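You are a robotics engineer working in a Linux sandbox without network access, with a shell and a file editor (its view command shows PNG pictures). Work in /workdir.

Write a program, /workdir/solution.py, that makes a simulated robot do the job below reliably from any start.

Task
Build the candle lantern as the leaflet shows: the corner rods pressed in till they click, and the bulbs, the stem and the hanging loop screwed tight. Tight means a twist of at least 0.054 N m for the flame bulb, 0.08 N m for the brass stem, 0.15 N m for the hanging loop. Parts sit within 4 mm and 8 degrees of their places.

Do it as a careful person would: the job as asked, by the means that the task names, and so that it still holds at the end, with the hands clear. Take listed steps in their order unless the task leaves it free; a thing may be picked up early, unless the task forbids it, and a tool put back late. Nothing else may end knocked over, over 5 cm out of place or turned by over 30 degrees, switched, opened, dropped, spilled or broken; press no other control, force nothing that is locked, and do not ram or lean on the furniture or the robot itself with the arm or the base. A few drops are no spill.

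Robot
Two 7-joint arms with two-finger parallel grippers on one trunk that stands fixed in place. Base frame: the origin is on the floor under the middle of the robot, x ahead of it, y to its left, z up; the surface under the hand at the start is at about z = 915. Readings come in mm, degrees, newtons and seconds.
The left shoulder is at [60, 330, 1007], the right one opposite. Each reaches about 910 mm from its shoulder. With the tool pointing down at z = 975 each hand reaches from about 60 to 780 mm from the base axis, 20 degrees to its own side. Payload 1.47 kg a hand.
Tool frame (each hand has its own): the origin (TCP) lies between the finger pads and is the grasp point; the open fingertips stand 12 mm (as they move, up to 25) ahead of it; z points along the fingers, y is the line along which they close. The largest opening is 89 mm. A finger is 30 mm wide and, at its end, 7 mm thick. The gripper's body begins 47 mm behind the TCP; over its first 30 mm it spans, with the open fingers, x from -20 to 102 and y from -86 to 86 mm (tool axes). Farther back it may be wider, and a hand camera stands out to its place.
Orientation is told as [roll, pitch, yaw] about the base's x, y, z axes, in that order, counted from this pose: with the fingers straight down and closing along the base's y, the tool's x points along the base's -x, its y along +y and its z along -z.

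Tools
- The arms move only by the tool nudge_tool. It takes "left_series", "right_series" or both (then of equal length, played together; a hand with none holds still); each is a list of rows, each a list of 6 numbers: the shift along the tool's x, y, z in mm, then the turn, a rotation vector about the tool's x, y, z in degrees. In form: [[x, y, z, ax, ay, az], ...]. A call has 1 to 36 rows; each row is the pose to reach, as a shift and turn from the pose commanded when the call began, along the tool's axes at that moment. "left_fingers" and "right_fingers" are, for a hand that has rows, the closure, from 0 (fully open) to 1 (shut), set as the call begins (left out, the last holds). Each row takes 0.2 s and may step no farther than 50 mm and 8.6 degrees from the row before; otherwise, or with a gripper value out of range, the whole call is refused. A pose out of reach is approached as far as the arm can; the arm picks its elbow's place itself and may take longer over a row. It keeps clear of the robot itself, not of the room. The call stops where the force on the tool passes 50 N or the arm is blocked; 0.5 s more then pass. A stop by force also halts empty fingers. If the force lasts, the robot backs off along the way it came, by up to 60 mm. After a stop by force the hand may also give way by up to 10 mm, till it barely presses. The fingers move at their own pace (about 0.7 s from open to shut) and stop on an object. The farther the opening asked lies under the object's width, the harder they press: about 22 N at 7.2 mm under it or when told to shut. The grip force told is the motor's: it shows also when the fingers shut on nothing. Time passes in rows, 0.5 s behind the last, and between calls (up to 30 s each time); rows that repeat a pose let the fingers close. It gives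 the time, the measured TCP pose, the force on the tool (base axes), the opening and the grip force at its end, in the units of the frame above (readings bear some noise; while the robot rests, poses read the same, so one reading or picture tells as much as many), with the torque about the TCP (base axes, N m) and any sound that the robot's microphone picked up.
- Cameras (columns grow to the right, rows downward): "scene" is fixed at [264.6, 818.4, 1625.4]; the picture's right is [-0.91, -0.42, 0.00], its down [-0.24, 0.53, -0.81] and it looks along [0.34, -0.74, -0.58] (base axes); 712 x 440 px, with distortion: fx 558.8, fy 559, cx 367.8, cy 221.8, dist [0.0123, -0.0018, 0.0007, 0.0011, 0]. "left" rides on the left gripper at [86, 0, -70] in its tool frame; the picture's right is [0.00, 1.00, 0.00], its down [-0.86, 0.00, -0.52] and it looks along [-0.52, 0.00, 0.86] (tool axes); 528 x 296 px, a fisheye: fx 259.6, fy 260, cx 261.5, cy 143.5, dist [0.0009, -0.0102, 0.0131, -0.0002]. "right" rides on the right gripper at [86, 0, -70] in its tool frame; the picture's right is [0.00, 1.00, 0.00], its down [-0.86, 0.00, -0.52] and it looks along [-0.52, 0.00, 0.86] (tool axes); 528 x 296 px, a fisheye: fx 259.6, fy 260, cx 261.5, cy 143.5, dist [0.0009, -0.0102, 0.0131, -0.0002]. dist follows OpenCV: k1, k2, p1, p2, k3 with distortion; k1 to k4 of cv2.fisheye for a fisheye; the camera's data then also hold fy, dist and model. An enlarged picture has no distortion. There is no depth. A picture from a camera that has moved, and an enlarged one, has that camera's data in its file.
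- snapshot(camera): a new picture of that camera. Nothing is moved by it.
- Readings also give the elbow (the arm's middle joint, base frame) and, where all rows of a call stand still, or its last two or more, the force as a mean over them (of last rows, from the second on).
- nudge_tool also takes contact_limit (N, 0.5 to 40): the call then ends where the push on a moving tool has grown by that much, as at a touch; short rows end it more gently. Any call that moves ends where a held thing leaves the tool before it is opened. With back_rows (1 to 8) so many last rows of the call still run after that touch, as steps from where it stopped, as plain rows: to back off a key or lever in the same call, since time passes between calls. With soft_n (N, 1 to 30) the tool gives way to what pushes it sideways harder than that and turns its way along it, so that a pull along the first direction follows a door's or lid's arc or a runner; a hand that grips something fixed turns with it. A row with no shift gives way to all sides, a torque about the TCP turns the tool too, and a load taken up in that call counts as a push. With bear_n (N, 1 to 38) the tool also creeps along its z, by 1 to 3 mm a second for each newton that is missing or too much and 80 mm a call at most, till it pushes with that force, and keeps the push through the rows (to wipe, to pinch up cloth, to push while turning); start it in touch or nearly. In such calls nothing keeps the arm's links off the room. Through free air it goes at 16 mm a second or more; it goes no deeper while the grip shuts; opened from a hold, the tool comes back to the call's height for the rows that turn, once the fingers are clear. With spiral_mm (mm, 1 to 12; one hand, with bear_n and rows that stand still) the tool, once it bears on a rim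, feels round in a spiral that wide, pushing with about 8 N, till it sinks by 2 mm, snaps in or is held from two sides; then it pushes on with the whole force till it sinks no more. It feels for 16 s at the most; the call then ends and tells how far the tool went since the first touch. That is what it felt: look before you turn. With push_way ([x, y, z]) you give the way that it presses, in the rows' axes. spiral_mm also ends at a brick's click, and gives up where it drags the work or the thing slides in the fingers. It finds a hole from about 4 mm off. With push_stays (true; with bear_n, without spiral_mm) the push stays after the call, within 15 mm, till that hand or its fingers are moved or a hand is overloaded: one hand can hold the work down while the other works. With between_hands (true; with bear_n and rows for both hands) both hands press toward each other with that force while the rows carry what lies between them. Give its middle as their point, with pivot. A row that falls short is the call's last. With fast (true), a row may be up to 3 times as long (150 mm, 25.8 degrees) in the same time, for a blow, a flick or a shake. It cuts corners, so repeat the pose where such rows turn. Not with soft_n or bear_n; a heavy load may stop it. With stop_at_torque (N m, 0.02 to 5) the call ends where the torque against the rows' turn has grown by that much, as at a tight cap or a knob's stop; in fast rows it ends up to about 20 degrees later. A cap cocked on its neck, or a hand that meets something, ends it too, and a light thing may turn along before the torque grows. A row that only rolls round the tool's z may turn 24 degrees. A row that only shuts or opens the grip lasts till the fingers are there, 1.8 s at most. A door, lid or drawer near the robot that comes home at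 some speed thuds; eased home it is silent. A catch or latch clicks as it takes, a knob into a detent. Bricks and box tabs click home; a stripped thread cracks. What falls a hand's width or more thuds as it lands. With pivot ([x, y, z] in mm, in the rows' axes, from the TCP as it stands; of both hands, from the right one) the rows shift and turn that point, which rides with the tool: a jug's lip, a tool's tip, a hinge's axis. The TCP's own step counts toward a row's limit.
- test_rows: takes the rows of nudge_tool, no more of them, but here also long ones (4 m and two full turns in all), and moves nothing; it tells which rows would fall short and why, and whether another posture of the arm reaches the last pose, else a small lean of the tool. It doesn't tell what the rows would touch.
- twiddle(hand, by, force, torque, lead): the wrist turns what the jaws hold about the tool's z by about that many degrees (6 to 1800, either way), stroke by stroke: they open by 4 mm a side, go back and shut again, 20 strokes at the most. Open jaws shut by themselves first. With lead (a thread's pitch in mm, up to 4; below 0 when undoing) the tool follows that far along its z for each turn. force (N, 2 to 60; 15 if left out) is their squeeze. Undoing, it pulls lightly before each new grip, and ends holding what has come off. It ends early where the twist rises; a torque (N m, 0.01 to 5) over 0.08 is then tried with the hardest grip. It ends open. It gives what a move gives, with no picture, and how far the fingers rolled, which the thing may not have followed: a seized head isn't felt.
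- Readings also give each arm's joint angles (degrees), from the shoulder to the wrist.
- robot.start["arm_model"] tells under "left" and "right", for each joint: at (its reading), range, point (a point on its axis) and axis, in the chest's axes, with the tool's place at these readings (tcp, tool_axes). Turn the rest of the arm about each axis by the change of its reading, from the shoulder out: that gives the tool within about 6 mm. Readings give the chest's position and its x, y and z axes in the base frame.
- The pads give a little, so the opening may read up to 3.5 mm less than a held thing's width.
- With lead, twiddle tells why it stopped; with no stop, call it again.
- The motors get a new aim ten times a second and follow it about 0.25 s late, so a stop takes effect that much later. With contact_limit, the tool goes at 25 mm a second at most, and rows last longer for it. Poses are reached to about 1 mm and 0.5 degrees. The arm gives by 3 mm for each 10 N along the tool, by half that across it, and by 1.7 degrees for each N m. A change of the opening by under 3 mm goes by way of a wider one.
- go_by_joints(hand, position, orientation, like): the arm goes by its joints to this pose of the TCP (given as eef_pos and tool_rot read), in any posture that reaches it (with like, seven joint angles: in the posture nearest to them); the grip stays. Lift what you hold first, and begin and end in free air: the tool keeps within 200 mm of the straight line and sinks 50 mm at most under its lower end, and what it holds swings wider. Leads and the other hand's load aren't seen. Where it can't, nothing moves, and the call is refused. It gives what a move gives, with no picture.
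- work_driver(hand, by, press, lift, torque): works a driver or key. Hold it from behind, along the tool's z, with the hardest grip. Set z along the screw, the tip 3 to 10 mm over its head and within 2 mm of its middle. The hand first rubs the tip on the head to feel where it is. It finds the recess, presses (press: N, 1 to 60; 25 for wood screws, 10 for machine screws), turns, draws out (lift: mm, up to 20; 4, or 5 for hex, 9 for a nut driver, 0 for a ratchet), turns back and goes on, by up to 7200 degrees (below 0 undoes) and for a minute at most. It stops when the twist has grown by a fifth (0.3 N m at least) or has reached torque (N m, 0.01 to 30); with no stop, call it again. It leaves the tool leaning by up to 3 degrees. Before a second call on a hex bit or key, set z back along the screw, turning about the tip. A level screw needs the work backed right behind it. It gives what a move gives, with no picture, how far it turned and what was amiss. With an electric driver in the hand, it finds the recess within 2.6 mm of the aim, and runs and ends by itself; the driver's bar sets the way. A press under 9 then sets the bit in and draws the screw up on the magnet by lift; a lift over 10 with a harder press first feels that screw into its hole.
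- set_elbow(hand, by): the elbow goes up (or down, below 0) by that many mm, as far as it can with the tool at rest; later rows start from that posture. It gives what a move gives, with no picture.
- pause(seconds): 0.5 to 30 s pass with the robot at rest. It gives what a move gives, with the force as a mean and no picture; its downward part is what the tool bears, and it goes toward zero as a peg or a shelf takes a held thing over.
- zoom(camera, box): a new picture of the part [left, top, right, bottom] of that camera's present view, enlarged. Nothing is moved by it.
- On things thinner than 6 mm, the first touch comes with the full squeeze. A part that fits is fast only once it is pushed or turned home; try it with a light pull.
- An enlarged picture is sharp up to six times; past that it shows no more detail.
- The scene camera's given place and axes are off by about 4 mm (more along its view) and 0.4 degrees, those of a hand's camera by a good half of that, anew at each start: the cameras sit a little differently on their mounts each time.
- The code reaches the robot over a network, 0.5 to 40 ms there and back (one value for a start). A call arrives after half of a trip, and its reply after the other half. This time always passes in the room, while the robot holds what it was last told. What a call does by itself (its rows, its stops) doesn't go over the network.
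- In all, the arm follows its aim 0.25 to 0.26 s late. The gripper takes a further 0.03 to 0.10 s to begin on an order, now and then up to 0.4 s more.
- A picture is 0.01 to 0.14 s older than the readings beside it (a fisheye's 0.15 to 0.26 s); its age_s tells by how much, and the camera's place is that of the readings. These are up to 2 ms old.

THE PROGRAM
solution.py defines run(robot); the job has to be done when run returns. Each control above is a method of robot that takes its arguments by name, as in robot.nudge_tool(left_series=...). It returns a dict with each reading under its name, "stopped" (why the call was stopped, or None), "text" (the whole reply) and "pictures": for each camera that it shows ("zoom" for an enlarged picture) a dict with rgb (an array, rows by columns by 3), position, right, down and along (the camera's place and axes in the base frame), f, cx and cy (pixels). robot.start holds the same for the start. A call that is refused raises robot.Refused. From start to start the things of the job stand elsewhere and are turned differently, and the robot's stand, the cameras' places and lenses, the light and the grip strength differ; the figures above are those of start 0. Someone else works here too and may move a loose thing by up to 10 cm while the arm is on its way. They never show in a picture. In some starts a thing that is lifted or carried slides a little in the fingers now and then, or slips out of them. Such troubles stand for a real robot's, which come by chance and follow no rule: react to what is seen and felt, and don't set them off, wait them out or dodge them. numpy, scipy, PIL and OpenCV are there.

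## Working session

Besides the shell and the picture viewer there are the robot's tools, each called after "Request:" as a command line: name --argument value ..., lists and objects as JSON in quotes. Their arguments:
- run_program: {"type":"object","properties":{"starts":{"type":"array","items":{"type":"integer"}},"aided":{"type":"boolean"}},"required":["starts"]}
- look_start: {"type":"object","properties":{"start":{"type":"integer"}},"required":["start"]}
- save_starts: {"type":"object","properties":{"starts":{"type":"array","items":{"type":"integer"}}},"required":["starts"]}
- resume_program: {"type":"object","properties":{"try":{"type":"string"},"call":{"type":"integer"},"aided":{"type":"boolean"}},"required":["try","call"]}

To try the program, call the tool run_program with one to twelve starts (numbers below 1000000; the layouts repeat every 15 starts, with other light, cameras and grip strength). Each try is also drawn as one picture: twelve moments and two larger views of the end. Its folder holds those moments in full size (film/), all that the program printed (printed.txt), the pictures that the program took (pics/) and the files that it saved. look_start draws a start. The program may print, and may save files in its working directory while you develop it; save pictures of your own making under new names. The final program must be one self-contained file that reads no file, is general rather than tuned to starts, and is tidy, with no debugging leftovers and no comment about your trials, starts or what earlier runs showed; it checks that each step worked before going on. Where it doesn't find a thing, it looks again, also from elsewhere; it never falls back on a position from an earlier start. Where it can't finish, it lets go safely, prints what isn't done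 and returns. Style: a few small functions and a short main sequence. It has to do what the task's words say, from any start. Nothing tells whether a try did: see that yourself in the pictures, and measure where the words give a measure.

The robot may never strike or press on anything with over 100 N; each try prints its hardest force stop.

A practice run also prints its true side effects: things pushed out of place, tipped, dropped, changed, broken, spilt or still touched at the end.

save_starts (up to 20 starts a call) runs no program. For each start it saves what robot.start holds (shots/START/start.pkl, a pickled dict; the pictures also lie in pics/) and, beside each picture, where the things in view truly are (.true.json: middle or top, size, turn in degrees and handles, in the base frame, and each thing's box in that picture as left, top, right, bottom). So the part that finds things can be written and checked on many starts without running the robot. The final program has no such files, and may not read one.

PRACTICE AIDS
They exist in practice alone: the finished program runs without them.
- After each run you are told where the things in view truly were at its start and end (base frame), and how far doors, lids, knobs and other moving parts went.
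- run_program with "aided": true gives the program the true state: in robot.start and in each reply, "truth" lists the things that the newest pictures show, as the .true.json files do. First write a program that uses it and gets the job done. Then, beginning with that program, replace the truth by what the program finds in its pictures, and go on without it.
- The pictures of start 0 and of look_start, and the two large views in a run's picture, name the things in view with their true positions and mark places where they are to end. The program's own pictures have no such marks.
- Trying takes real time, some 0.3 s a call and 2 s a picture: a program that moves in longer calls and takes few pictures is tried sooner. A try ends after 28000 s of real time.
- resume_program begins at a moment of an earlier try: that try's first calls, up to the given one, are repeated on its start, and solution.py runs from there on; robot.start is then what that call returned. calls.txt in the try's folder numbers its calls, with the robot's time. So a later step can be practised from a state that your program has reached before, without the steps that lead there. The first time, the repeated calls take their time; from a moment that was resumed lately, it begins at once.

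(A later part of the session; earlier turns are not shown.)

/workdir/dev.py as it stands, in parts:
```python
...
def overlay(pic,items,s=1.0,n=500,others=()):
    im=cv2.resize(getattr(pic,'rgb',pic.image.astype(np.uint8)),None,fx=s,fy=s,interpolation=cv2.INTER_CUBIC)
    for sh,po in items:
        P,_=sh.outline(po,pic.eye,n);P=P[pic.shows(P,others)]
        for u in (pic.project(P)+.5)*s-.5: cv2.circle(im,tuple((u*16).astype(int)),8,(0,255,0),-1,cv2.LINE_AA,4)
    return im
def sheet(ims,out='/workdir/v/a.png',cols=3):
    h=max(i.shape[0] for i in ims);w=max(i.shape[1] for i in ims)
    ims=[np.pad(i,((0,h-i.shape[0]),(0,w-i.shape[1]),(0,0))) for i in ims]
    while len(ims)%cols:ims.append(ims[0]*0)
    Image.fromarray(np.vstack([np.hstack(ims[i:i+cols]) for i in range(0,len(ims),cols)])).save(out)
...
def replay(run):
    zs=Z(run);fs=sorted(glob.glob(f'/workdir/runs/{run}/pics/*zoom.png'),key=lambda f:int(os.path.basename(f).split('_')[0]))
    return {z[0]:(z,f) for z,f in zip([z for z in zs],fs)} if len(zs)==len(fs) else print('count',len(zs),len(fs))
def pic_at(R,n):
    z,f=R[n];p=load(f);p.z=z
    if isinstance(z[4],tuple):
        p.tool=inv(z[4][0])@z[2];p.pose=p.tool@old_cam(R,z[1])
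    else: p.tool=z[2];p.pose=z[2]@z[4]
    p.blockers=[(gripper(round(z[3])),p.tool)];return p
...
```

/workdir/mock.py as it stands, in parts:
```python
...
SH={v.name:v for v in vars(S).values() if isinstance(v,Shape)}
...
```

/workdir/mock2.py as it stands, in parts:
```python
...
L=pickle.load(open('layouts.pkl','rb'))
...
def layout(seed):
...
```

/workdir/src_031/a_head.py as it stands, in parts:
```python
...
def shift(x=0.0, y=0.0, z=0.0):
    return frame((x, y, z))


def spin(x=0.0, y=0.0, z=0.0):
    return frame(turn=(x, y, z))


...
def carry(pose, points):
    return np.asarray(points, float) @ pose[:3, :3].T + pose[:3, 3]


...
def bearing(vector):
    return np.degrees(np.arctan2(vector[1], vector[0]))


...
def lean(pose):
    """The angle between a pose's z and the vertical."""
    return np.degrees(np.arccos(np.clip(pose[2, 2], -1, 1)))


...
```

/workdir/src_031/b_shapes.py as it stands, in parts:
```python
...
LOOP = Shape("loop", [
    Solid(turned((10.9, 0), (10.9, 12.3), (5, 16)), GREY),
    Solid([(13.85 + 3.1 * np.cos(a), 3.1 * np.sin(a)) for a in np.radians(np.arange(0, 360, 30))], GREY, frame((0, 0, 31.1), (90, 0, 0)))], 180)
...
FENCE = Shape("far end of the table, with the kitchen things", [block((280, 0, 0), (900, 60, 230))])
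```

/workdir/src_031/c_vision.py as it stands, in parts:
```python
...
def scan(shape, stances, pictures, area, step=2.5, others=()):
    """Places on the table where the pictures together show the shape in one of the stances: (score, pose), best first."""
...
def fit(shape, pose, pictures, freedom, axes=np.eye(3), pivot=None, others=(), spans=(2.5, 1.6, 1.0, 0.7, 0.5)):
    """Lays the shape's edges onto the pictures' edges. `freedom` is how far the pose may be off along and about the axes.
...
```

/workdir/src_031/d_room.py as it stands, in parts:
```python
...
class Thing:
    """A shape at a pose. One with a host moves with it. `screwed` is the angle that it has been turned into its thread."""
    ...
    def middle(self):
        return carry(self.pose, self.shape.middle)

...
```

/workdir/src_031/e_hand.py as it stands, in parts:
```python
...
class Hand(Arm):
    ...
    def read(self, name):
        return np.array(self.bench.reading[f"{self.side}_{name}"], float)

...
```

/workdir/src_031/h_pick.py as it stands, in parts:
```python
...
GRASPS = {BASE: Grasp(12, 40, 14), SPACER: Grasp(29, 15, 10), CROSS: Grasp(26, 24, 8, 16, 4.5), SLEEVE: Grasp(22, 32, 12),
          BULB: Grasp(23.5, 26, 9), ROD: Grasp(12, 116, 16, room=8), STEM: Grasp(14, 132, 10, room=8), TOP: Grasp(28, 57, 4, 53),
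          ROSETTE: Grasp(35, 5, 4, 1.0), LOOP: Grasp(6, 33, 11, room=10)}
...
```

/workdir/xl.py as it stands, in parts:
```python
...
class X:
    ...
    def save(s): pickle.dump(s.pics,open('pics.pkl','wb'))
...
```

```bash
cd /workdir; cat exp/drop.py; cat fp.py; cat mock.py
```

```text
PLANS={(624,222):dict(spacer='lift',rod=.5,rosette='hover'),
 (579,-24):dict(spacer=.8,stem=.5),
 (625,37):dict(sleeve=.5,bulb=.5,rosette=.5,top='lift'),
 (455,135):dict(cross=.4,top=.4),
 (514,94):dict(cross=.7,top=.7),
 (521,26):dict(spacer=.9,stem='lift',rod='lift',loop='lift'),
 (550,71):dict(rod=.8,stem=.85),
 (522,114):dict.fromkeys('cross top'.split(),.8)}
PLAN={}
def drop(hand,mode):
    key=hand.load.shape.name.split()[0]
    if PLAN.get(key)!=mode: return
    del PLAN[key];load,hand.load=hand.load,None;w=GRASPS[load.shape].width
    hand.grip(w+6);hand.bench.call('pause',seconds=1.5)
    r=hand.bench.robot.snapshot(camera=hand.side)
    log('TESTDROP',key,mode,hand.pose@load.pose,[(t['centre'],t['tilt']) for t in r.get('truth',[]) if key in t['name']])
    hand.load=load;hand.grip(max(w-10,0))
_line_up,_lower,_run=line_up,lower,run
def line_up(hand,host,seats,entry,hover):
    drop(hand,'lift')
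    part=PLAN.get(hand.load.shape.name.split()[0])
    if isinstance(part,float):
        p=hand.pose@hand.load.pose;d=((host.pose@seats[0])-p)[:3,3]*part
        hand.travel(hand.leaned(shift(d[0],d[1],max(35,(host.pose@seats[0])[2,3]+entry+25-p[2,3]))@hand.pose));drop(hand,part)
    r=_line_up(hand,host,seats,entry,hover);drop(hand,'hover');return r
def lower(hand,goal,entry,feel):
    if PLAN.get(hand.load.shape.name.split()[0])=='entry':
        hand.settle(shift(z=entry+8)@goal,5);drop(hand,'entry')
    return _lower(hand,goal,entry,feel)
def run(robot):
    c=[t for t in robot.start['truth'] if t['name'].endswith('base')][0]['centre']
    PLAN.update(PLANS[min(PLANS,key=lambda k:norm(np.subtract(k,c[:2])))]);log('PLAN',PLAN);_run(robot)
from dev import *
import dev
from multiprocessing import Pool
SH={v.name:v for v in vars(dev).values() if isinstance(v,Shape)}
RUNS=sys.argv[1].split(',')
def cases():
    for run in sorted(os.listdir('runs')):
        if run[:3] not in RUNS or not os.path.isdir(f'runs/{run}/pics'): continue
        L=open(f'runs/{run}/log.txt').read().split('\n');n=0
        for k,l in enumerate(L):
            m=re.match(r'(\d+) \d+s inspect ([a-z ]+) <([-\d.]+),([-\d.]+),([-\d.]+) y([-\d.]+) l([\d.]+)>.* ([\d.]+)$',l)
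            if m:
                n+=1
                if n<=(27 if run=='029_start50' or run[:3]=='030' else 3): yield run,int(m[1]),m[2],list(map(float,m.groups()[2:])),any('TESTDROP' in x or 'left the tool' in x for x in L[k-2:k])
def one(c):
    run,call,name,(x,y,z,yaw,ln,old),seat=c;R=replay(run)
    if R is None:
        zs=Z(run);fs=sorted(glob.glob(f'/workdir/runs/{run}/pics/*zoom.png'),key=lambda f:int(os.path.basename(f).split('_')[0]));R={z[0]:(z,f) for z,f in zip(zs,fs)}
    ks=[k for k in sorted(R) if k<=call][-2:];pics=[pic_at(R,k) for k in ks];sh=SH[name]
    if run[:3]<'029':
        for p in pics: p.pose=p.tool@shift(-.35,0,-.7)@inv(p.tool)@p.pose
    T=[Thing(SH[n],p) for n,p in pics[1].z[7]];rng=np.random.default_rng(call);out=[]
    P=np.array([x,y,915+z]);others=[t for t in T if not(t.shape is sh and (norm((t.pose[:3,3]-P)[:2])<35 or sh in(TOP,CROSS)))]
    if run[:3]<'029': others=[t for t in others if t.shape is not sh or norm(t.middle-P)>60]
    if ln>60:
        # lying: direction unknown from the log, take it from the scan of the close pictures
        f=scan(sh,stances(sh,LYING[sh],2.5),pics,P[:2,None]+(-45,45),2.5,others)
        if not f: return c,'none'
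        th=Thing(sh,moved(f[0][1],np.r_[rng.normal(0,3,2),0,0,0,rng.normal(0,4)],carry(f[0][1],sh.middle)));rise=None
    else:
        seats={'spacer':(9,62),'cross':(31,50),'sleeve':(46,64),'bulb':(86,27),'stem':(63.8,62),'rod':(14.7,20),'loop':(0,40),'top frame':(165.8,60),'rosette':(226,40)}
        z0,rise=seats[name] if seat else (0,None)
        th=Thing(sh,frame((x+rng.normal(0,2),y+rng.normal(0,2),915+z0),(0,0,yaw+rng.normal(0,1.5))))
    rise=rise or np.clip(Relief(others).top(carry(th.pose,sh.cloud))-TABLE,20,max(sh.radius,20));t=time.time();pose,share=find_pose(th,pics,others,rise);u=Thing(sh,pose)
    tr=true_near(pics[1].z[5],name.split()[0] if name!='top frame' else name,u.middle)
    import dbg
    return c,f"{dbg.fmt(pose)} mid {u.middle.round(1)} bottom {u.bottom-915:.1f} rise {rise:.0f} share {share:.2f} ov {overlap(u,others):.2f} {time.time()-t:.0f}s true {tr and (tr['centre'],tr['tilt'])}"
if __name__=='__main__':
    with Pool(2) as p:
        for c,o in p.imap(one,[c for c in cases() if len(sys.argv)<3 or re.search(sys.argv[2],f'{c[0]} {c[1]} {c[2]}')]): print(c[0][2:3]+c[0][9:],c[1],c[2],c[3][2:],int(c[4]),'|',o,flush=True)
import sys,pickle,time,json,glob,os
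import numpy as np
import solution as S
from solution import *
import dbg
OUT=[]
def log(*a,**k):
    if a[0] in('plan','TROUBLE','room','set down','tight') and a[0] in SHOW: OUT.append(' '.join(dbg.fmt(x) for x in a))
SHOW=('plan','TROUBLE','room','set down')
S.log=log;S.trace=lambda *a:None
class Robot:
    class Refused(Exception):pass
    def __init__(s,n):
        s.start=pickle.load(open(f'shots/{n}/start.pkl','rb'));s.r=dict(s.start);s.b=None;s.n=0
    def nudge_tool(s,**k):
        side='left' if 'left_series' in k else 'right';h=s.b.hands[side=='right'];rows=k[side+'_series'];assert 0<len(rows)<=36
        prev=np.eye(4)
        for r in rows:
            p=frame(r[:3],r[3:]);d=twist(inv(prev)@p);prev=p
            assert norm(d[:3])<=50 and (norm(d[3:])<=8.6 or (norm(d[3:5])<.1 and norm(d[3:])<24)),(d,)
        p=h.pose@p;stop=None
        if 'contact_limit' in k: p=shift(z={'gauge':9,'lower':4}.get(sys._getframe(5).f_code.co_name,2))@p
        if h.slack(p)<-3: OUT.append(f'REACH {h.slack(p):.0f} {side} {dbg.fmt(p)} '+'<'.join(sys._getframe(i).f_code.co_name for i in range(3,7)))
        s.r[side+'_eef_pos']=p[:3,3];s.r[side+'_tool_rot']=Rotation.from_matrix(p[:3,:3]*(-1,1,-1)).as_euler('xyz',degrees=True);s.r[side+'_joint angles']=[0]*7
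        if side+'_fingers' in k:
            o=np.interp(k[side+'_fingers'],(0,.4,.65,.85,1),(89,52.7,31.2,12.7,0));f=sys._getframe(4).f_code.co_name if len(rows)==2 else ''
            g=sys._getframe(4).f_locals
            if f=='close_on': s.r[side+'_opening']=g['grasp'].width;s.r[side+'_grip_force']=22
            else: s.r[side+'_opening']=max(o,6);s.r[side+'_grip_force']=0
        if 'stop_at_torque' in k:
            s.n+=1;stop='torque' if s.n>8 else None
        s.r['stopped']=stop;s.r['text']='heard: snap';return s.r
    def zoom(s,**k): return dict(s.r,pictures={'zoom':dict(s.start['pictures']['left'],rgb=np.zeros((4,4,3)))})
    def twiddle(s,**k): return dict(s.r,text=f"fingers rolled: {k['by']-200}\nstopped: the twist at the wrist rose to the torque asked for")
    def pause(s,**k): return dict(s.r,left_moment=[0,0,.3],right_moment=[0,0,.3])
S.fit=lambda shape,pose,*a,**k:(pose,.9);S.pin_down=S.fit;S.snap=lambda shape,poses,*a,**k:poses[0]
SH={v.name:v for v in vars(S).values() if isinstance(v,Shape)}
def stock(bench):
    bench.robot.b=bench;h=open(f'runs/{RUN}/zooms.pkl','rb')
    while len((z:=pickle.load(h))[7])<23: pass
    T=[Thing(SH[n],p) for n,p in z[7]];bench.fixtures=[t for t in T if t.shape not in GRASPS];bench.loose=[t for t in T if t.shape in GRASPS]
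S.take_stock=stock
for RUN in sys.argv[1:]:
    N=int(RUN.split('start')[1]);OUT.clear();t=time.time();run(Robot(N%15));print('==',N,round(time.time()-t),'s')
    print('; '.join(o.replace('plan ','').split(' <')[0] if o.startswith('plan') else o for o in OUT if not o.startswith('room')))
```

```bash
cd /workdir; cat > t.py <<'E'
from dev import *
R=replay('031_start132')
ks=[k for k in sorted(R) if 503<=k<=533]+[606,608]
print(ks)
ims=[]
for k in ks:
    if k in R:
        p=pic_at(R,k); im=cv2.resize(p.rgb,(420,int(420*p.rgb.shape[0]/p.rgb.shape[1]))); cv2.putText(im,str(k),(5,20),0,.6,(255,0,0),2); ims.append(im)
sheet(ims,cols=4)
E
python3 t.py; sed -n 505,516p runs/031_start132/trace.txt | cut -c1-420
```

```text
[503, 505, 515, 517, 519, 521, 523, 525, 527, 531, 533, 606, 608]
505 1081.1 zoom left rows=0 {'camera': 'left', 'box': [194, 64, 337, 207]} p=[329.1, 203.5, 1018.1] r=[-0.3, -0.2, -146.3] F=[-0.2, -0.1, -0.4] M=[-0.03, 0.01, 0.0] o=60.0 g=0.0 J=[7.9, -36.8, 13.4, 139.9, 8.2, 76.6, 50.4] 
506 1082.5 nudge_tool left rows=1 {'left_fingers': 0.7062162162162162} p=[331.5, 202.4, 994.5] r=[0.1, 0.2, -147.8] F=[0.7, 0.1, -0.4] M=[0.01, 0.01, -0.01] o=26.0 g=0.1 J=[8.4, -36.4, 13.7, 143.7, 8.5, 71.9, 49.1] 
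507 1084.4 nudge_tool left rows=7 {'contact_limit': 5} p=[332.2, 200.1, 962.7] r=[0.1, 0.2, -147.8] F=[0.3, -0.7, -0.2] M=[-0.02, -0.02, 0.01] o=26.0 g=0.0 J=[8.6, -34.9, 14.8, 147.9, 9.1, 66.2, 49.3] 
508 1085.2 nudge_tool left rows=1 {} p=[332.7, 202.8, 962.1] r=[-0.3, -0.2, -147.8] F=[-0.6, 0.2, -0.5] M=[-0.01, 0.06, -0.02] o=26.0 g=0.1 J=[8.4, -34.6, 14.5, 147.7, 8.9, 66.6, 49.0] 
509 1085.9 nudge_tool left rows=1 {} p=[332.6, 202.9, 962.2] r=[0.1, 0.2, -147.8] F=[-0.8, -0.2, 0.1] M=[-0.04, 0.0, -0.04] o=26.0 g=0.1 J=[8.4, -35.1, 14.5, 148.1, 9.0, 66.2, 49.0] 
510 1087.2 nudge_tool left rows=2 {'left_fingers': 1.0} p=[332.4, 202.9, 962.0] r=[0.1, 0.2, -147.8] F=[0.3, 0.2, 0.4] M=[0.01, 0.0, 0.05] o=6.4 g=27.2 J=[8.4, -35.1, 14.5, 148.1, 9.0, 66.2, 49.0] 
511 1088.6 nudge_tool left rows=4 {} p=[332.3, 202.7, 1007.9] r=[0.1, 0.2, -147.8] F=[-0.5, 0.1, 0.4] M=[-0.03, 0.02, 0.01] o=6.8 g=0.4 J=[8.1, -36.5, 13.5, 141.5, 8.3, 74.2, 49.0] 
512 1089.7 nudge_tool left rows=2 {'left_fingers': 0.8143243243243243} p=[332.3, 202.6, 1007.9] r=[0.1, 0.2, -147.8] F=[0.7, -0.5, 0.4] M=[-0.01, 0.01, 0.0] o=16.7 g=0.0 J=[8.1, -36.5, 13.5, 141.5, 8.3, 74.2, 49.0] 
513 1090.9 nudge_tool left rows=3 {} p=[332.9, 204.2, 1059.3] r=[0.2, 0.2, -147.7] F=[1.1, -0.5, -0.1] M=[0.02, 0.0, 0.02] o=16.7 g=0.0 J=[7.6, -36.4, 12.5, 133.1, 7.4, 82.4, 49.0] 
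514 1092.6 nudge_tool left rows=3 {'left_fingers': 0.0} p=[347.0, 210.6, 1061.6] r=[-0.2, -0.2, -149.9] F=[0.1, 0.2, 0.2] M=[0.01, 0.01, 0.0] o=88.7 g=0.0 J=[7.3, -33.5, 11.2, 131.0, 6.3, 82.4, 45.9] 
515 1092.6 zoom left rows=0 {'camera': 'left', 'box': [168, 50, 354, 236]} p=[347.0, 210.6, 1061.6] r=[-0.2, -0.2, -149.9] F=[0.1, 0.2, 0.2] M=[0.01, 0.01, 0.0] o=88.7 g=0.0 J=[7.3, -33.5, 11.2, 131.0, 6.3, 82.4, 45.9] 
516 1096.4 nudge_tool left rows=16 {'left_fingers': 0.0} p=[335.9, 183.1, 1062.1] r=[0.1, -0.1, 99.7] F=[1.0, 0.4, -0.1] M=[0.0, -0.02, 0.05] o=88.7 g=0.1 J=[33.3, -32.6, -3.9, 130.8, -2.1, 81.8, -50.0] 
```

View /workdir/v/a.png

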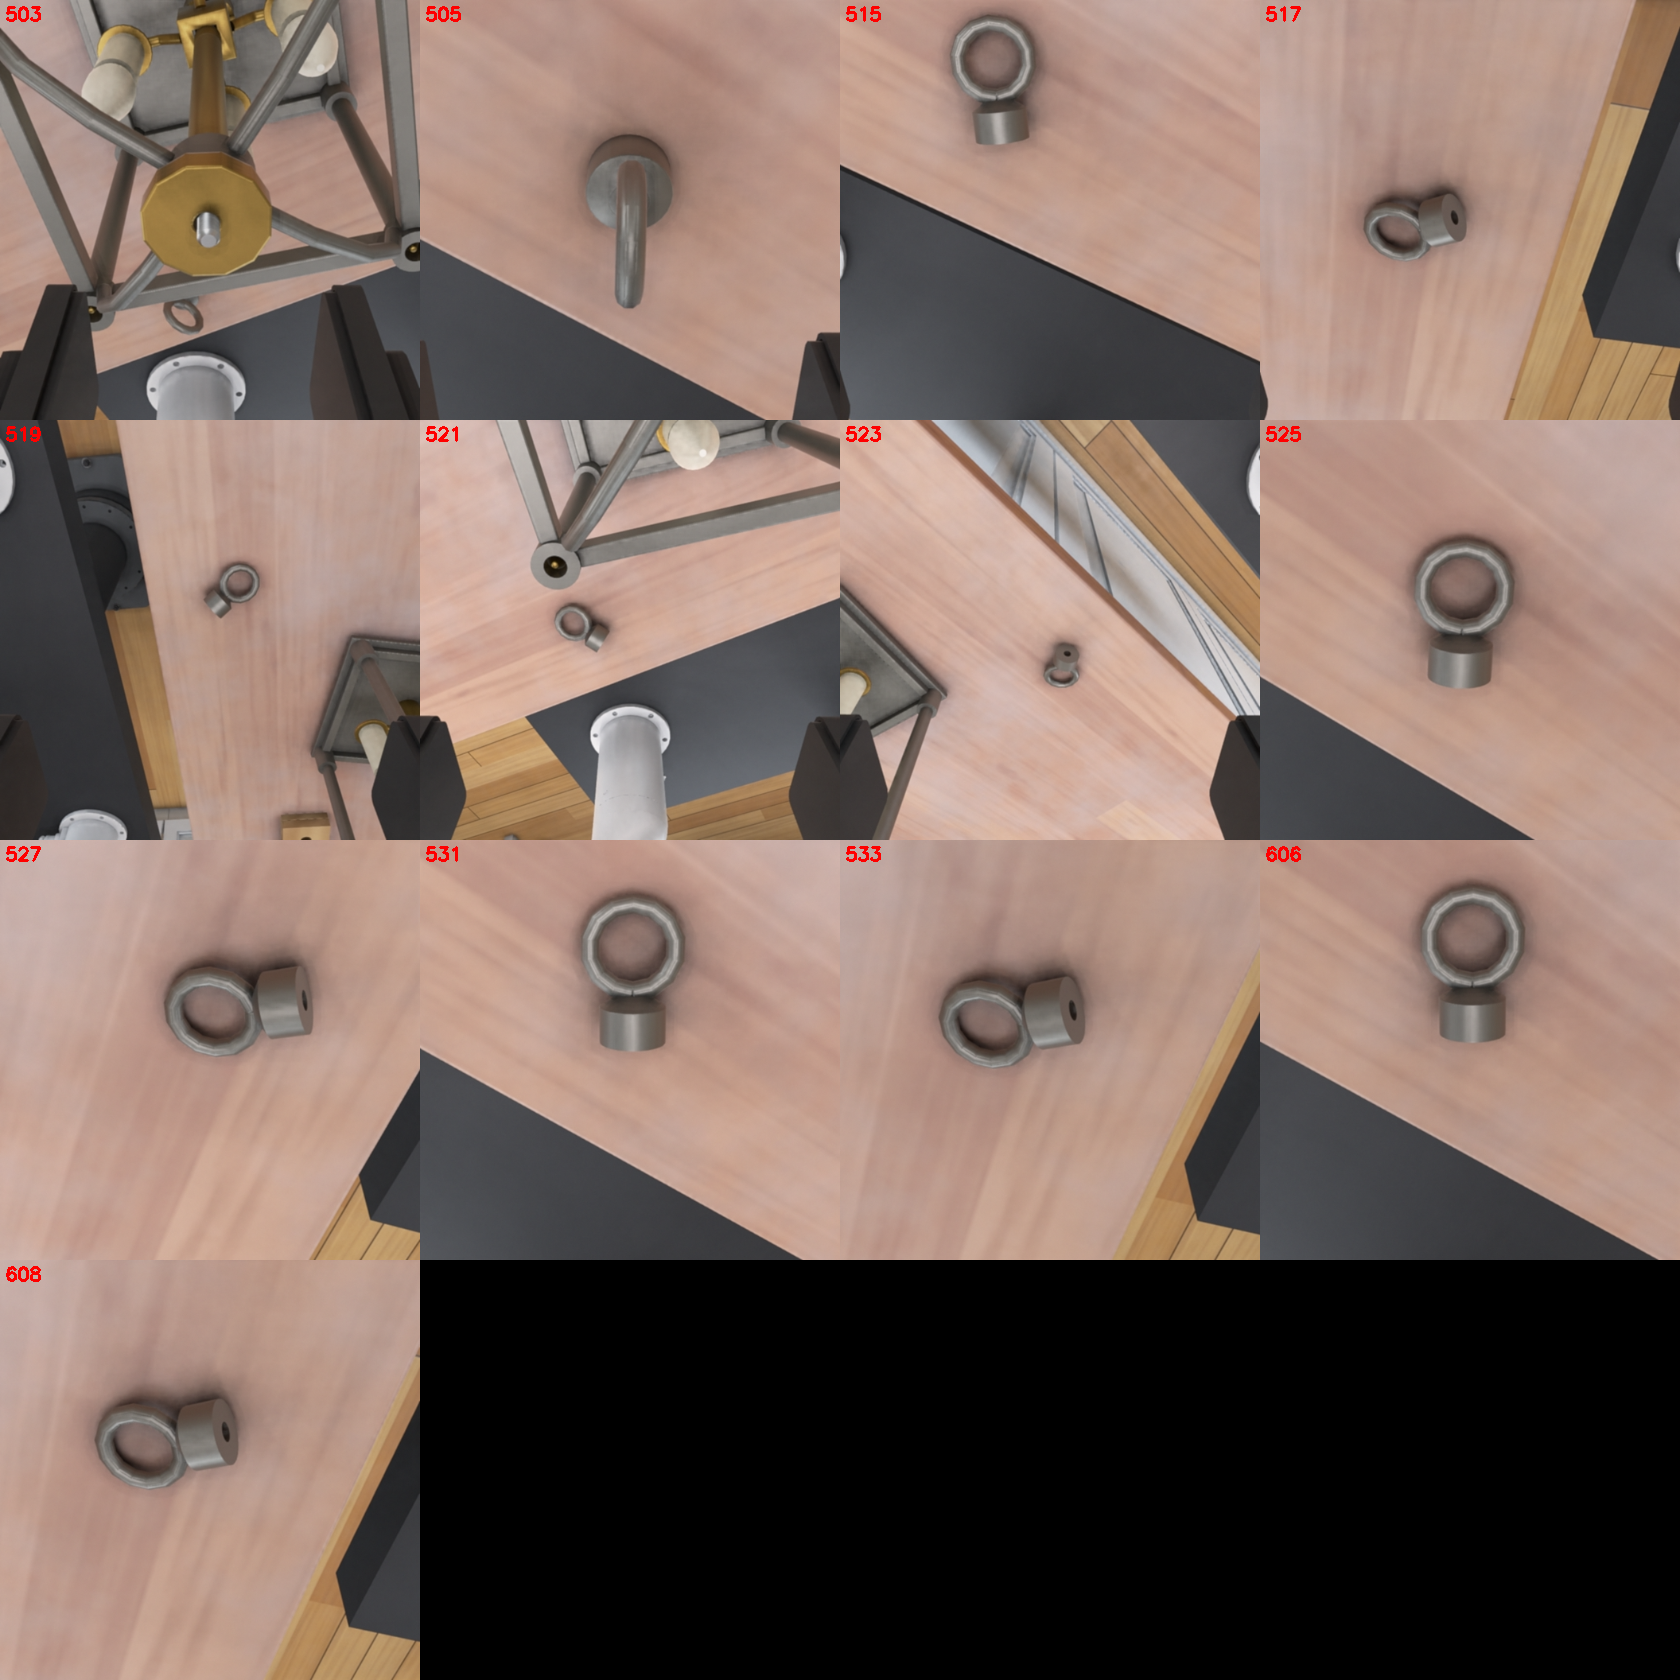

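```bash
cd /workdir; cat > t.py <<'E'
from dev import *
R=replay('031_start132')
pics=[pic_at(R,k) for k in (515,517,525,527,531,533)]
def rest(t):
    pose=spin(y=t)@spin(z=90)@shift(z=-LOOP.middle[2])
    return shift(z=-carry(pose,LOOP.cloud)[:,2].min())@pose
for t in (90,103):
    st=[spin(z=a)@rest(t) for a in range(0,360,10)]
    f=scan(LOOP,st,pics,np.array([(320,400),(200,290)]),2.5)
    print(t,[(round(s,2),p[:3,3]) for s,p in f[:3]])
    pose,share=fit(LOOP,f[0][1],pics,(5,5,5,8,8,8),spans=(4,3,2.5,1.6,1,.7,.5))
    print(pose,share,lean(pose),Thing(LOOP,pose).bottom-915)
sheet([overlay(p,[(LOOP,pose)]) for p in pics])
E
python3 t.py
```

```text
90 [(np.float64(0.58), array([336.69, 225.49, 925.9 ]))]
[[ -0.49   0.04   0.87 335.14]
 [  0.85   0.24   0.47 227.74]
 [ -0.19   0.97  -0.15 926.82]
 [  0.     0.     0.     1.  ]] 0.38928786 98.48769580997728 -0.5829270585782069
103 [(np.float64(0.63), array([334.73, 228.3 , 928.39]))]
[[ -0.58   0.19   0.79 334.88]
 [  0.82   0.13   0.56 226.87]
 [  0.01   0.97  -0.23 927.43]
 [  0.     0.     0.     1.  ]] 0.6640696 103.43284701885499 -1.025323279702775
```

View /workdir/v/a.png

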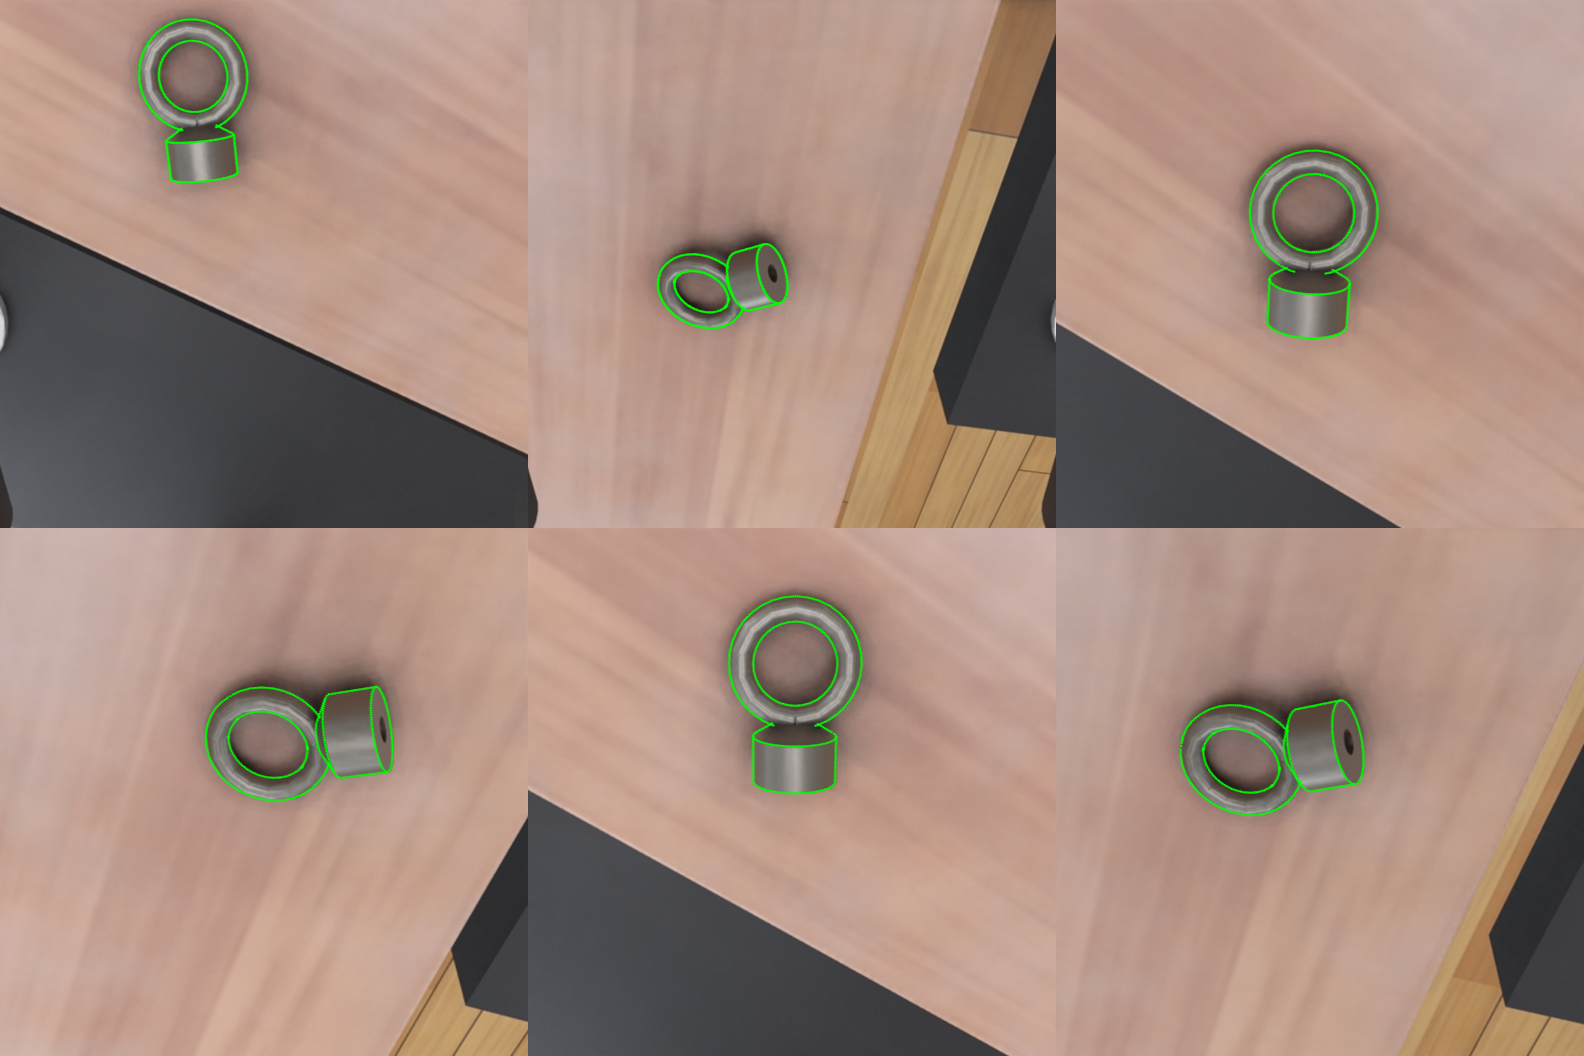

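```bash
cd /workdir; cat mock2.py; grep -v "built.' moves .* low \[\] \[\]" m2.txt | cut -c1-330; wc -l m2.txt
```

```text
import sys,pickle,time,io,contextlib
src=open('mock.py').read().replace('import solution as S','import sol_mock as S').replace('from solution import','from sol_mock import')
exec(src[:src.index('def stock(bench)')])
from scipy.spatial import cKDTree
L=pickle.load(open('layouts.pkl','rb'))
def gap(t,T):
    P=np.concatenate([carry(o.pose,o.shape.cloud)[:,:2] for o in T if o.shape not in(LEAFLET,FENCE,ROD,STEM)])
    return cKDTree(P).query(carry(t.pose,t.shape.cloud)[:,:2])[0].min()
def layout(seed):
    r=np.random.default_rng(seed);T=[Thing(SH[a],p) for a,p in L[1+seed%14]];f=lambda s:next(t for t in T if t.shape is s)
    K=[t for t in T if t.shape in(LEAFLET,LEAFLET_STAND,FENCE,ROD_RACK,BULB_RACK,ROD,STEM)]
    for s,j in((BASE,60),(CROSS,35),(TOP,35)):
        for _ in range(999):
            t=Thing(s,frame(f(s).pose[:3,3]+[*r.uniform(-j,j,2),0],(0,0,r.uniform(-25,25) if s is BASE else r.uniform(0,90))))
            if gap(t,K)>25 and t.pose[0,3]<(660 if s is BASE else 715): break
        K.append(t)
    lying=r.random()<.3;y0=f(BULB_RACK).pose[1,3]
    for s in SMALL_PARTS:
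        while 1:
            p=np.array([r.uniform(297,812),r.uniform(y0-145,y0+130+(100 if r.random()<.5 else 0)) if s in(SLEEVE,BULB) and r.random()<.6 else r.uniform(y0+50,y0+440),TABLE])
            t=Thing(s,frame(p,(0,0,r.uniform(0,360)))@resting(s,96 if s is BULB and lying else 0))
            if min(norm(p[:2]-(60,330)),norm(p[:2]-(60,-330)))<795 and gap(t,K)>(12 if t.lying else 23) and Relief(K[:8]).top(p)<TABLE and all(norm((o.middle-p)[:2])>75 for o in K if o.shape in(BASE,TOP)): break
        lying=lying and s is not BULB;K.append(t)
    return K
class Stop(Exception):pass
def stop(bench,*a): raise Stop
S.search=stop
def one(seed):
    def stock(bench):
        bench.robot.b=bench;T=layout(seed);bench.fixtures=[t for t in T if t.shape not in GRASPS];bench.loose=[t for t in T if t.shape in GRASPS]
    S.take_stock=stock;OUT.clear();t=time.time();buf=io.StringIO()
    with contextlib.redirect_stdout(buf):
        try: run(Robot(seed%15))
        except Stop: print('STOP')
    ms=[(float(re.search(r' (-?[\d.]+) (left|right|None)',o)[1]),o.split(' <')[0][5:],o) for o in OUT if o.startswith('plan')]
    return f"== {seed} {time.time()-t:.0f}s {buf.getvalue().strip()!r} moves {[o.split(' <')[0][9:] for o in OUT if o.startswith('set down')]} low {[m[2][5:] for m in sorted(ms)[:3] if m[0]<20]} {[o for o in OUT if o.startswith(('REACH','TROUBLE'))][:4]}"
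if __name__=='__main__':
    for s in sys.argv[1:]:
        for seed in (range(*map(int,s.split('-'))) if '-' in s else [int(s)]): print(one(seed),flush=True)
== 13 74s 'The lantern is built.' moves ['base', 'loop', 'bulb'] low ['bulb 14.5 right 180 -90 <756.3,-226.2,14.8 y12.4 l96.0>'] []
== 14 66s 'Trying again: no hand can take the bulb to its place.\nSTOP' moves ['base', 'loop'] low ['bulb -1 None 0 0 None'] ['TROUBLE no hand can take the bulb to its place']
== 16 66s 'The lantern is built.' moves ['base', 'bulb'] low ['bulb 17.4 right 180 -75 <799.0,-200.4,14.8 y27.2 l96.0>', 'bulb 18.8 left -165 -50 <523.2,-240.6,14.8 y5.9 l96.0>'] []
== 17 55s 'Trying again: no hand can take the bulb to its place.\nSTOP' moves ['loop'] low ['bulb -1 None 0 0 None'] ['TROUBLE no hand can take the bulb to its place']
== 25 70s 'The lantern is built.' moves ['rosette', 'loop', 'bulb'] low ['bulb 19.6 right 180 -60 <513.0,-293.7,14.8 y-81.1 l96.0>'] []
== 28 47s 'Trying again: no hand can take the bulb to its place.\nSTOP' moves ['base', 'loop'] low ['bulb -1 None 0 0 None'] ['TROUBLE no hand can take the bulb to its place']
== 29 66s 'The lantern is built.' moves ['rosette', 'bulb'] low ['bulb 10.9 right 360 90 <665.7,-239.9,14.8 y-143.2 l96.0>', 'bulb 19.3 left 180 -50 <542.3,-248.0,14.8 y-53.2 l96.0>'] []
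== 30 66s 'The lantern is built.' moves ['base', 'rosette'] low [] ['REACH -6 right <530.0,-25.0,285.6 y87.6 l180.0> follow<slide<descend<come_over', 'REACH -6 right <530.0,-25.0,285.6 y87.6 l180.0> follow<grip<wind<tighten', 'REACH -6 right <530.0,-25.0,285.6 y-47.0 l180.0> follow<roll<wind<tighten', 'REACH -6 right <530.0,-25.
== 34 77s 'Trying again: no hand can take the loop to its place.\nSTOP' moves ['base', 'rosette'] low ['loop -1 None 0 0 None'] ['TROUBLE no hand can take the loop to its place']
== 36 57s 'Trying again: no hand can take the bulb to its place.\nSTOP' moves ['base'] low ['bulb -1 None 0 0 None'] ['TROUBLE no hand can take the bulb to its place']
== 42 60s 'The lantern is built.' moves ['base', 'loop'] low ['sleeve 19.6 right 300 20 <795.3,-189.0,0.0 y68.2 l0.0>'] []
== 45 55s 'The lantern is built.' moves ['rosette', 'loop'] low ['sleeve 13.6 left 75 45 <697.6,-71.9,0.0 y-171.8 l0.0>'] []
== 47 94s 'Trying again: no hand can take the bulb to its place.\nSTOP' moves ['base'] low ['bulb -1 None 0 0 None'] ['TROUBLE no hand can take the bulb to its place']
== 48 97s 'The lantern is built.' moves ['base', 'rosette', 'bulb'] low ['bulb 13.5 right 180 -90 <330.5,0.9,14.8 y-170.7 l96.0>'] []
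== 50 77s 'The lantern is built.' moves ['base', 'rosette', 'loop', 'bulb'] low ['bulb 10.8 right 180 -90 <424.0,-47.1,14.8 y-98.4 l96.0>', 'bulb 14.6 right -180 -75 <543.5,-214.2,14.8 y-8.4 l96.0>'] []
== 52 67s 'Trying again: no hand can take the bulb to its place.\nSTOP' moves [] low ['bulb -1 None 0 0 None', 'bulb 12.9 right 15 45 <720.1,-44.4,0.0 y73.9 l0.0>'] ['TROUBLE no hand can take the bulb to its place']
== 54 86s 'The lantern is built.' moves ['rosette'] low ['bulb 12.4 right 180 -40 <567.2,-314.0,14.8 y94.9 l96.0>'] []
== 55 82s 'The lantern is built.' moves ['base'] low ['bulb 18.5 right 180 -40 <574.7,-85.4,14.8 y10.9 l96.0>'] []
== 58 88s 'The lantern is built.' moves ['base', 'rosette', 'loop'] low [] ['REACH -21 left <545.0,10.0,285.6 y-75.8 l180.0> follow<slide<descend<come_over', 'REACH -20 left <545.0,10.0,284.0 y-75.8 l180.0> follow<slide<settle<come_over', 'REACH -20 left <545.0,10.0,284.0 y-75.8 l180.0> follow<grip<wind<tighten', 'REACH -20 left
== 59 56s 'The lantern is built.' moves ['rosette'] low ['sleeve 15.4 left 165 45 <700.3,-61.9,0.0 y106.2 l0.0>'] []
== 62 85s 'The lantern is built.' moves ['base', 'rosette', 'loop', 'bulb', 'loop'] low ['bulb 19.4 left 180 -60 <340.4,-61.9,14.8 y-141.8 l96.0>'] []
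== 65 73s 'Trying again: no hand can take the bulb to its place.\nSTOP' moves ['base', 'rosette'] low ['bulb -1 None 0 0 None'] ['TROUBLE no hand can take the bulb to its place']
== 68 60s 'The lantern is built.' moves ['rosette', 'bulb'] low ['bulb 17.7 right 180 -50 <430.1,-62.9,14.8 y121.0 l96.0>', 'bulb 19.1 right 180 -50 <529.7,-155.2,14.8 y31.0 l96.0>'] []
== 70 63s 'The lantern is built.' moves ['base', 'loop', 'loop'] low ['bulb 19.8 left 180 -40 <475.6,-92.0,14.8 y-124.3 l96.0>'] []
== 71 71s 'Trying again: no hand can take the bulb to its place.\nSTOP' moves ['rosette'] low ['bulb -1 None 0 0 None'] ['TROUBLE no hand can take the bulb to its place']
== 75 74s 'The lantern is built.' moves ['base', 'bulb', 'loop'] low ['bulb 16.4 left 180 -50 <574.8,-217.0,14.8 y-88.0 l96.0>', 'bulb 19.2 left -180 -50 <556.1,-269.6,14.8 y-43.0 l96.0>'] []
== 77 61s 'The lantern is built.' moves ['base', 'loop'] low ['bulb 19.3 left 135 28 <684.2,37.8,0.0 y155.4 l0.0>'] []
== 79 63s 'The lantern is built.' moves ['base', 'loop', 'bulb'] low ['bulb 14.9 right 180 -90 <744.4,-293.2,14.8 y25.6 l96.0>'] []
== 81 39s 'The lantern is built.' moves [] low ['sleeve 14.2 right 0 45 <691.6,-64.3,0.0 y104.0 l0.0>'] []
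79 m2.txt
```

```bash
cd /workdir; cat > t.py <<'E'
exec(open('mock2.py').read().split("class Stop")[0])
import cv2
def draw(T,title):
    im=np.full((620,420,3),255,np.uint8)
    for t in T:
        if t.shape in(FENCE,): continue
        P=carry(t.pose,t.shape.cloud);u=np.c_[(P[:,0]-250)*.62,(520-P[:,1])*.62].astype(int)
        col=(255,0,0) if t.lying else (0,0,0) if t.shape in GRASPS else (150,150,150)
        if t.shape is LOOP: col=(0,0,255)
        for a in u: cv2.circle(im,tuple(map(int,a)),0,col,-1)
        if t.lying:
            a,b=[tuple(map(int,((p[0]-250)*.62,(520-p[1])*.62))) for p in carry(t.pose,[(0,0,0),(0,0,110)])];cv2.arrowedLine(im,a,b,(255,0,0),1)
            cv2.putText(im,f'{t.middle[0]:.0f},{t.middle[1]:.0f} {bearing(t.pose[:3,2]):.0f}',(5,40),0,.5,(255,0,0))
    cv2.putText(im,title,(5,20),0,.6,(0,0,255));cv2.rectangle(im,(0,0),(419,619),(0,0,0))
    return im
ims=[draw(layout(s),str(s)) for s in (14,17,28,36,47,52,65,71,34,30,58)]
ims.append(draw([Thing(SH[a],p) for a,p in L[3]],'real3'))
from PIL import Image
Image.fromarray(np.vstack([np.hstack(ims[i:i+4]) for i in (0,4,8)])).save('v/a.png')
for k in range(15):
    for a,p in L[k] if k in L or isinstance(L,list) else []:
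        if lean(p)>50: print(k,a,p[:3,3].round(),round(bearing(p[:3,2])))
E
python3 t.py
```

```text
3 bulb [ 364. -361.  930.] -175
6 bulb [450. 180. 930.] 7
```

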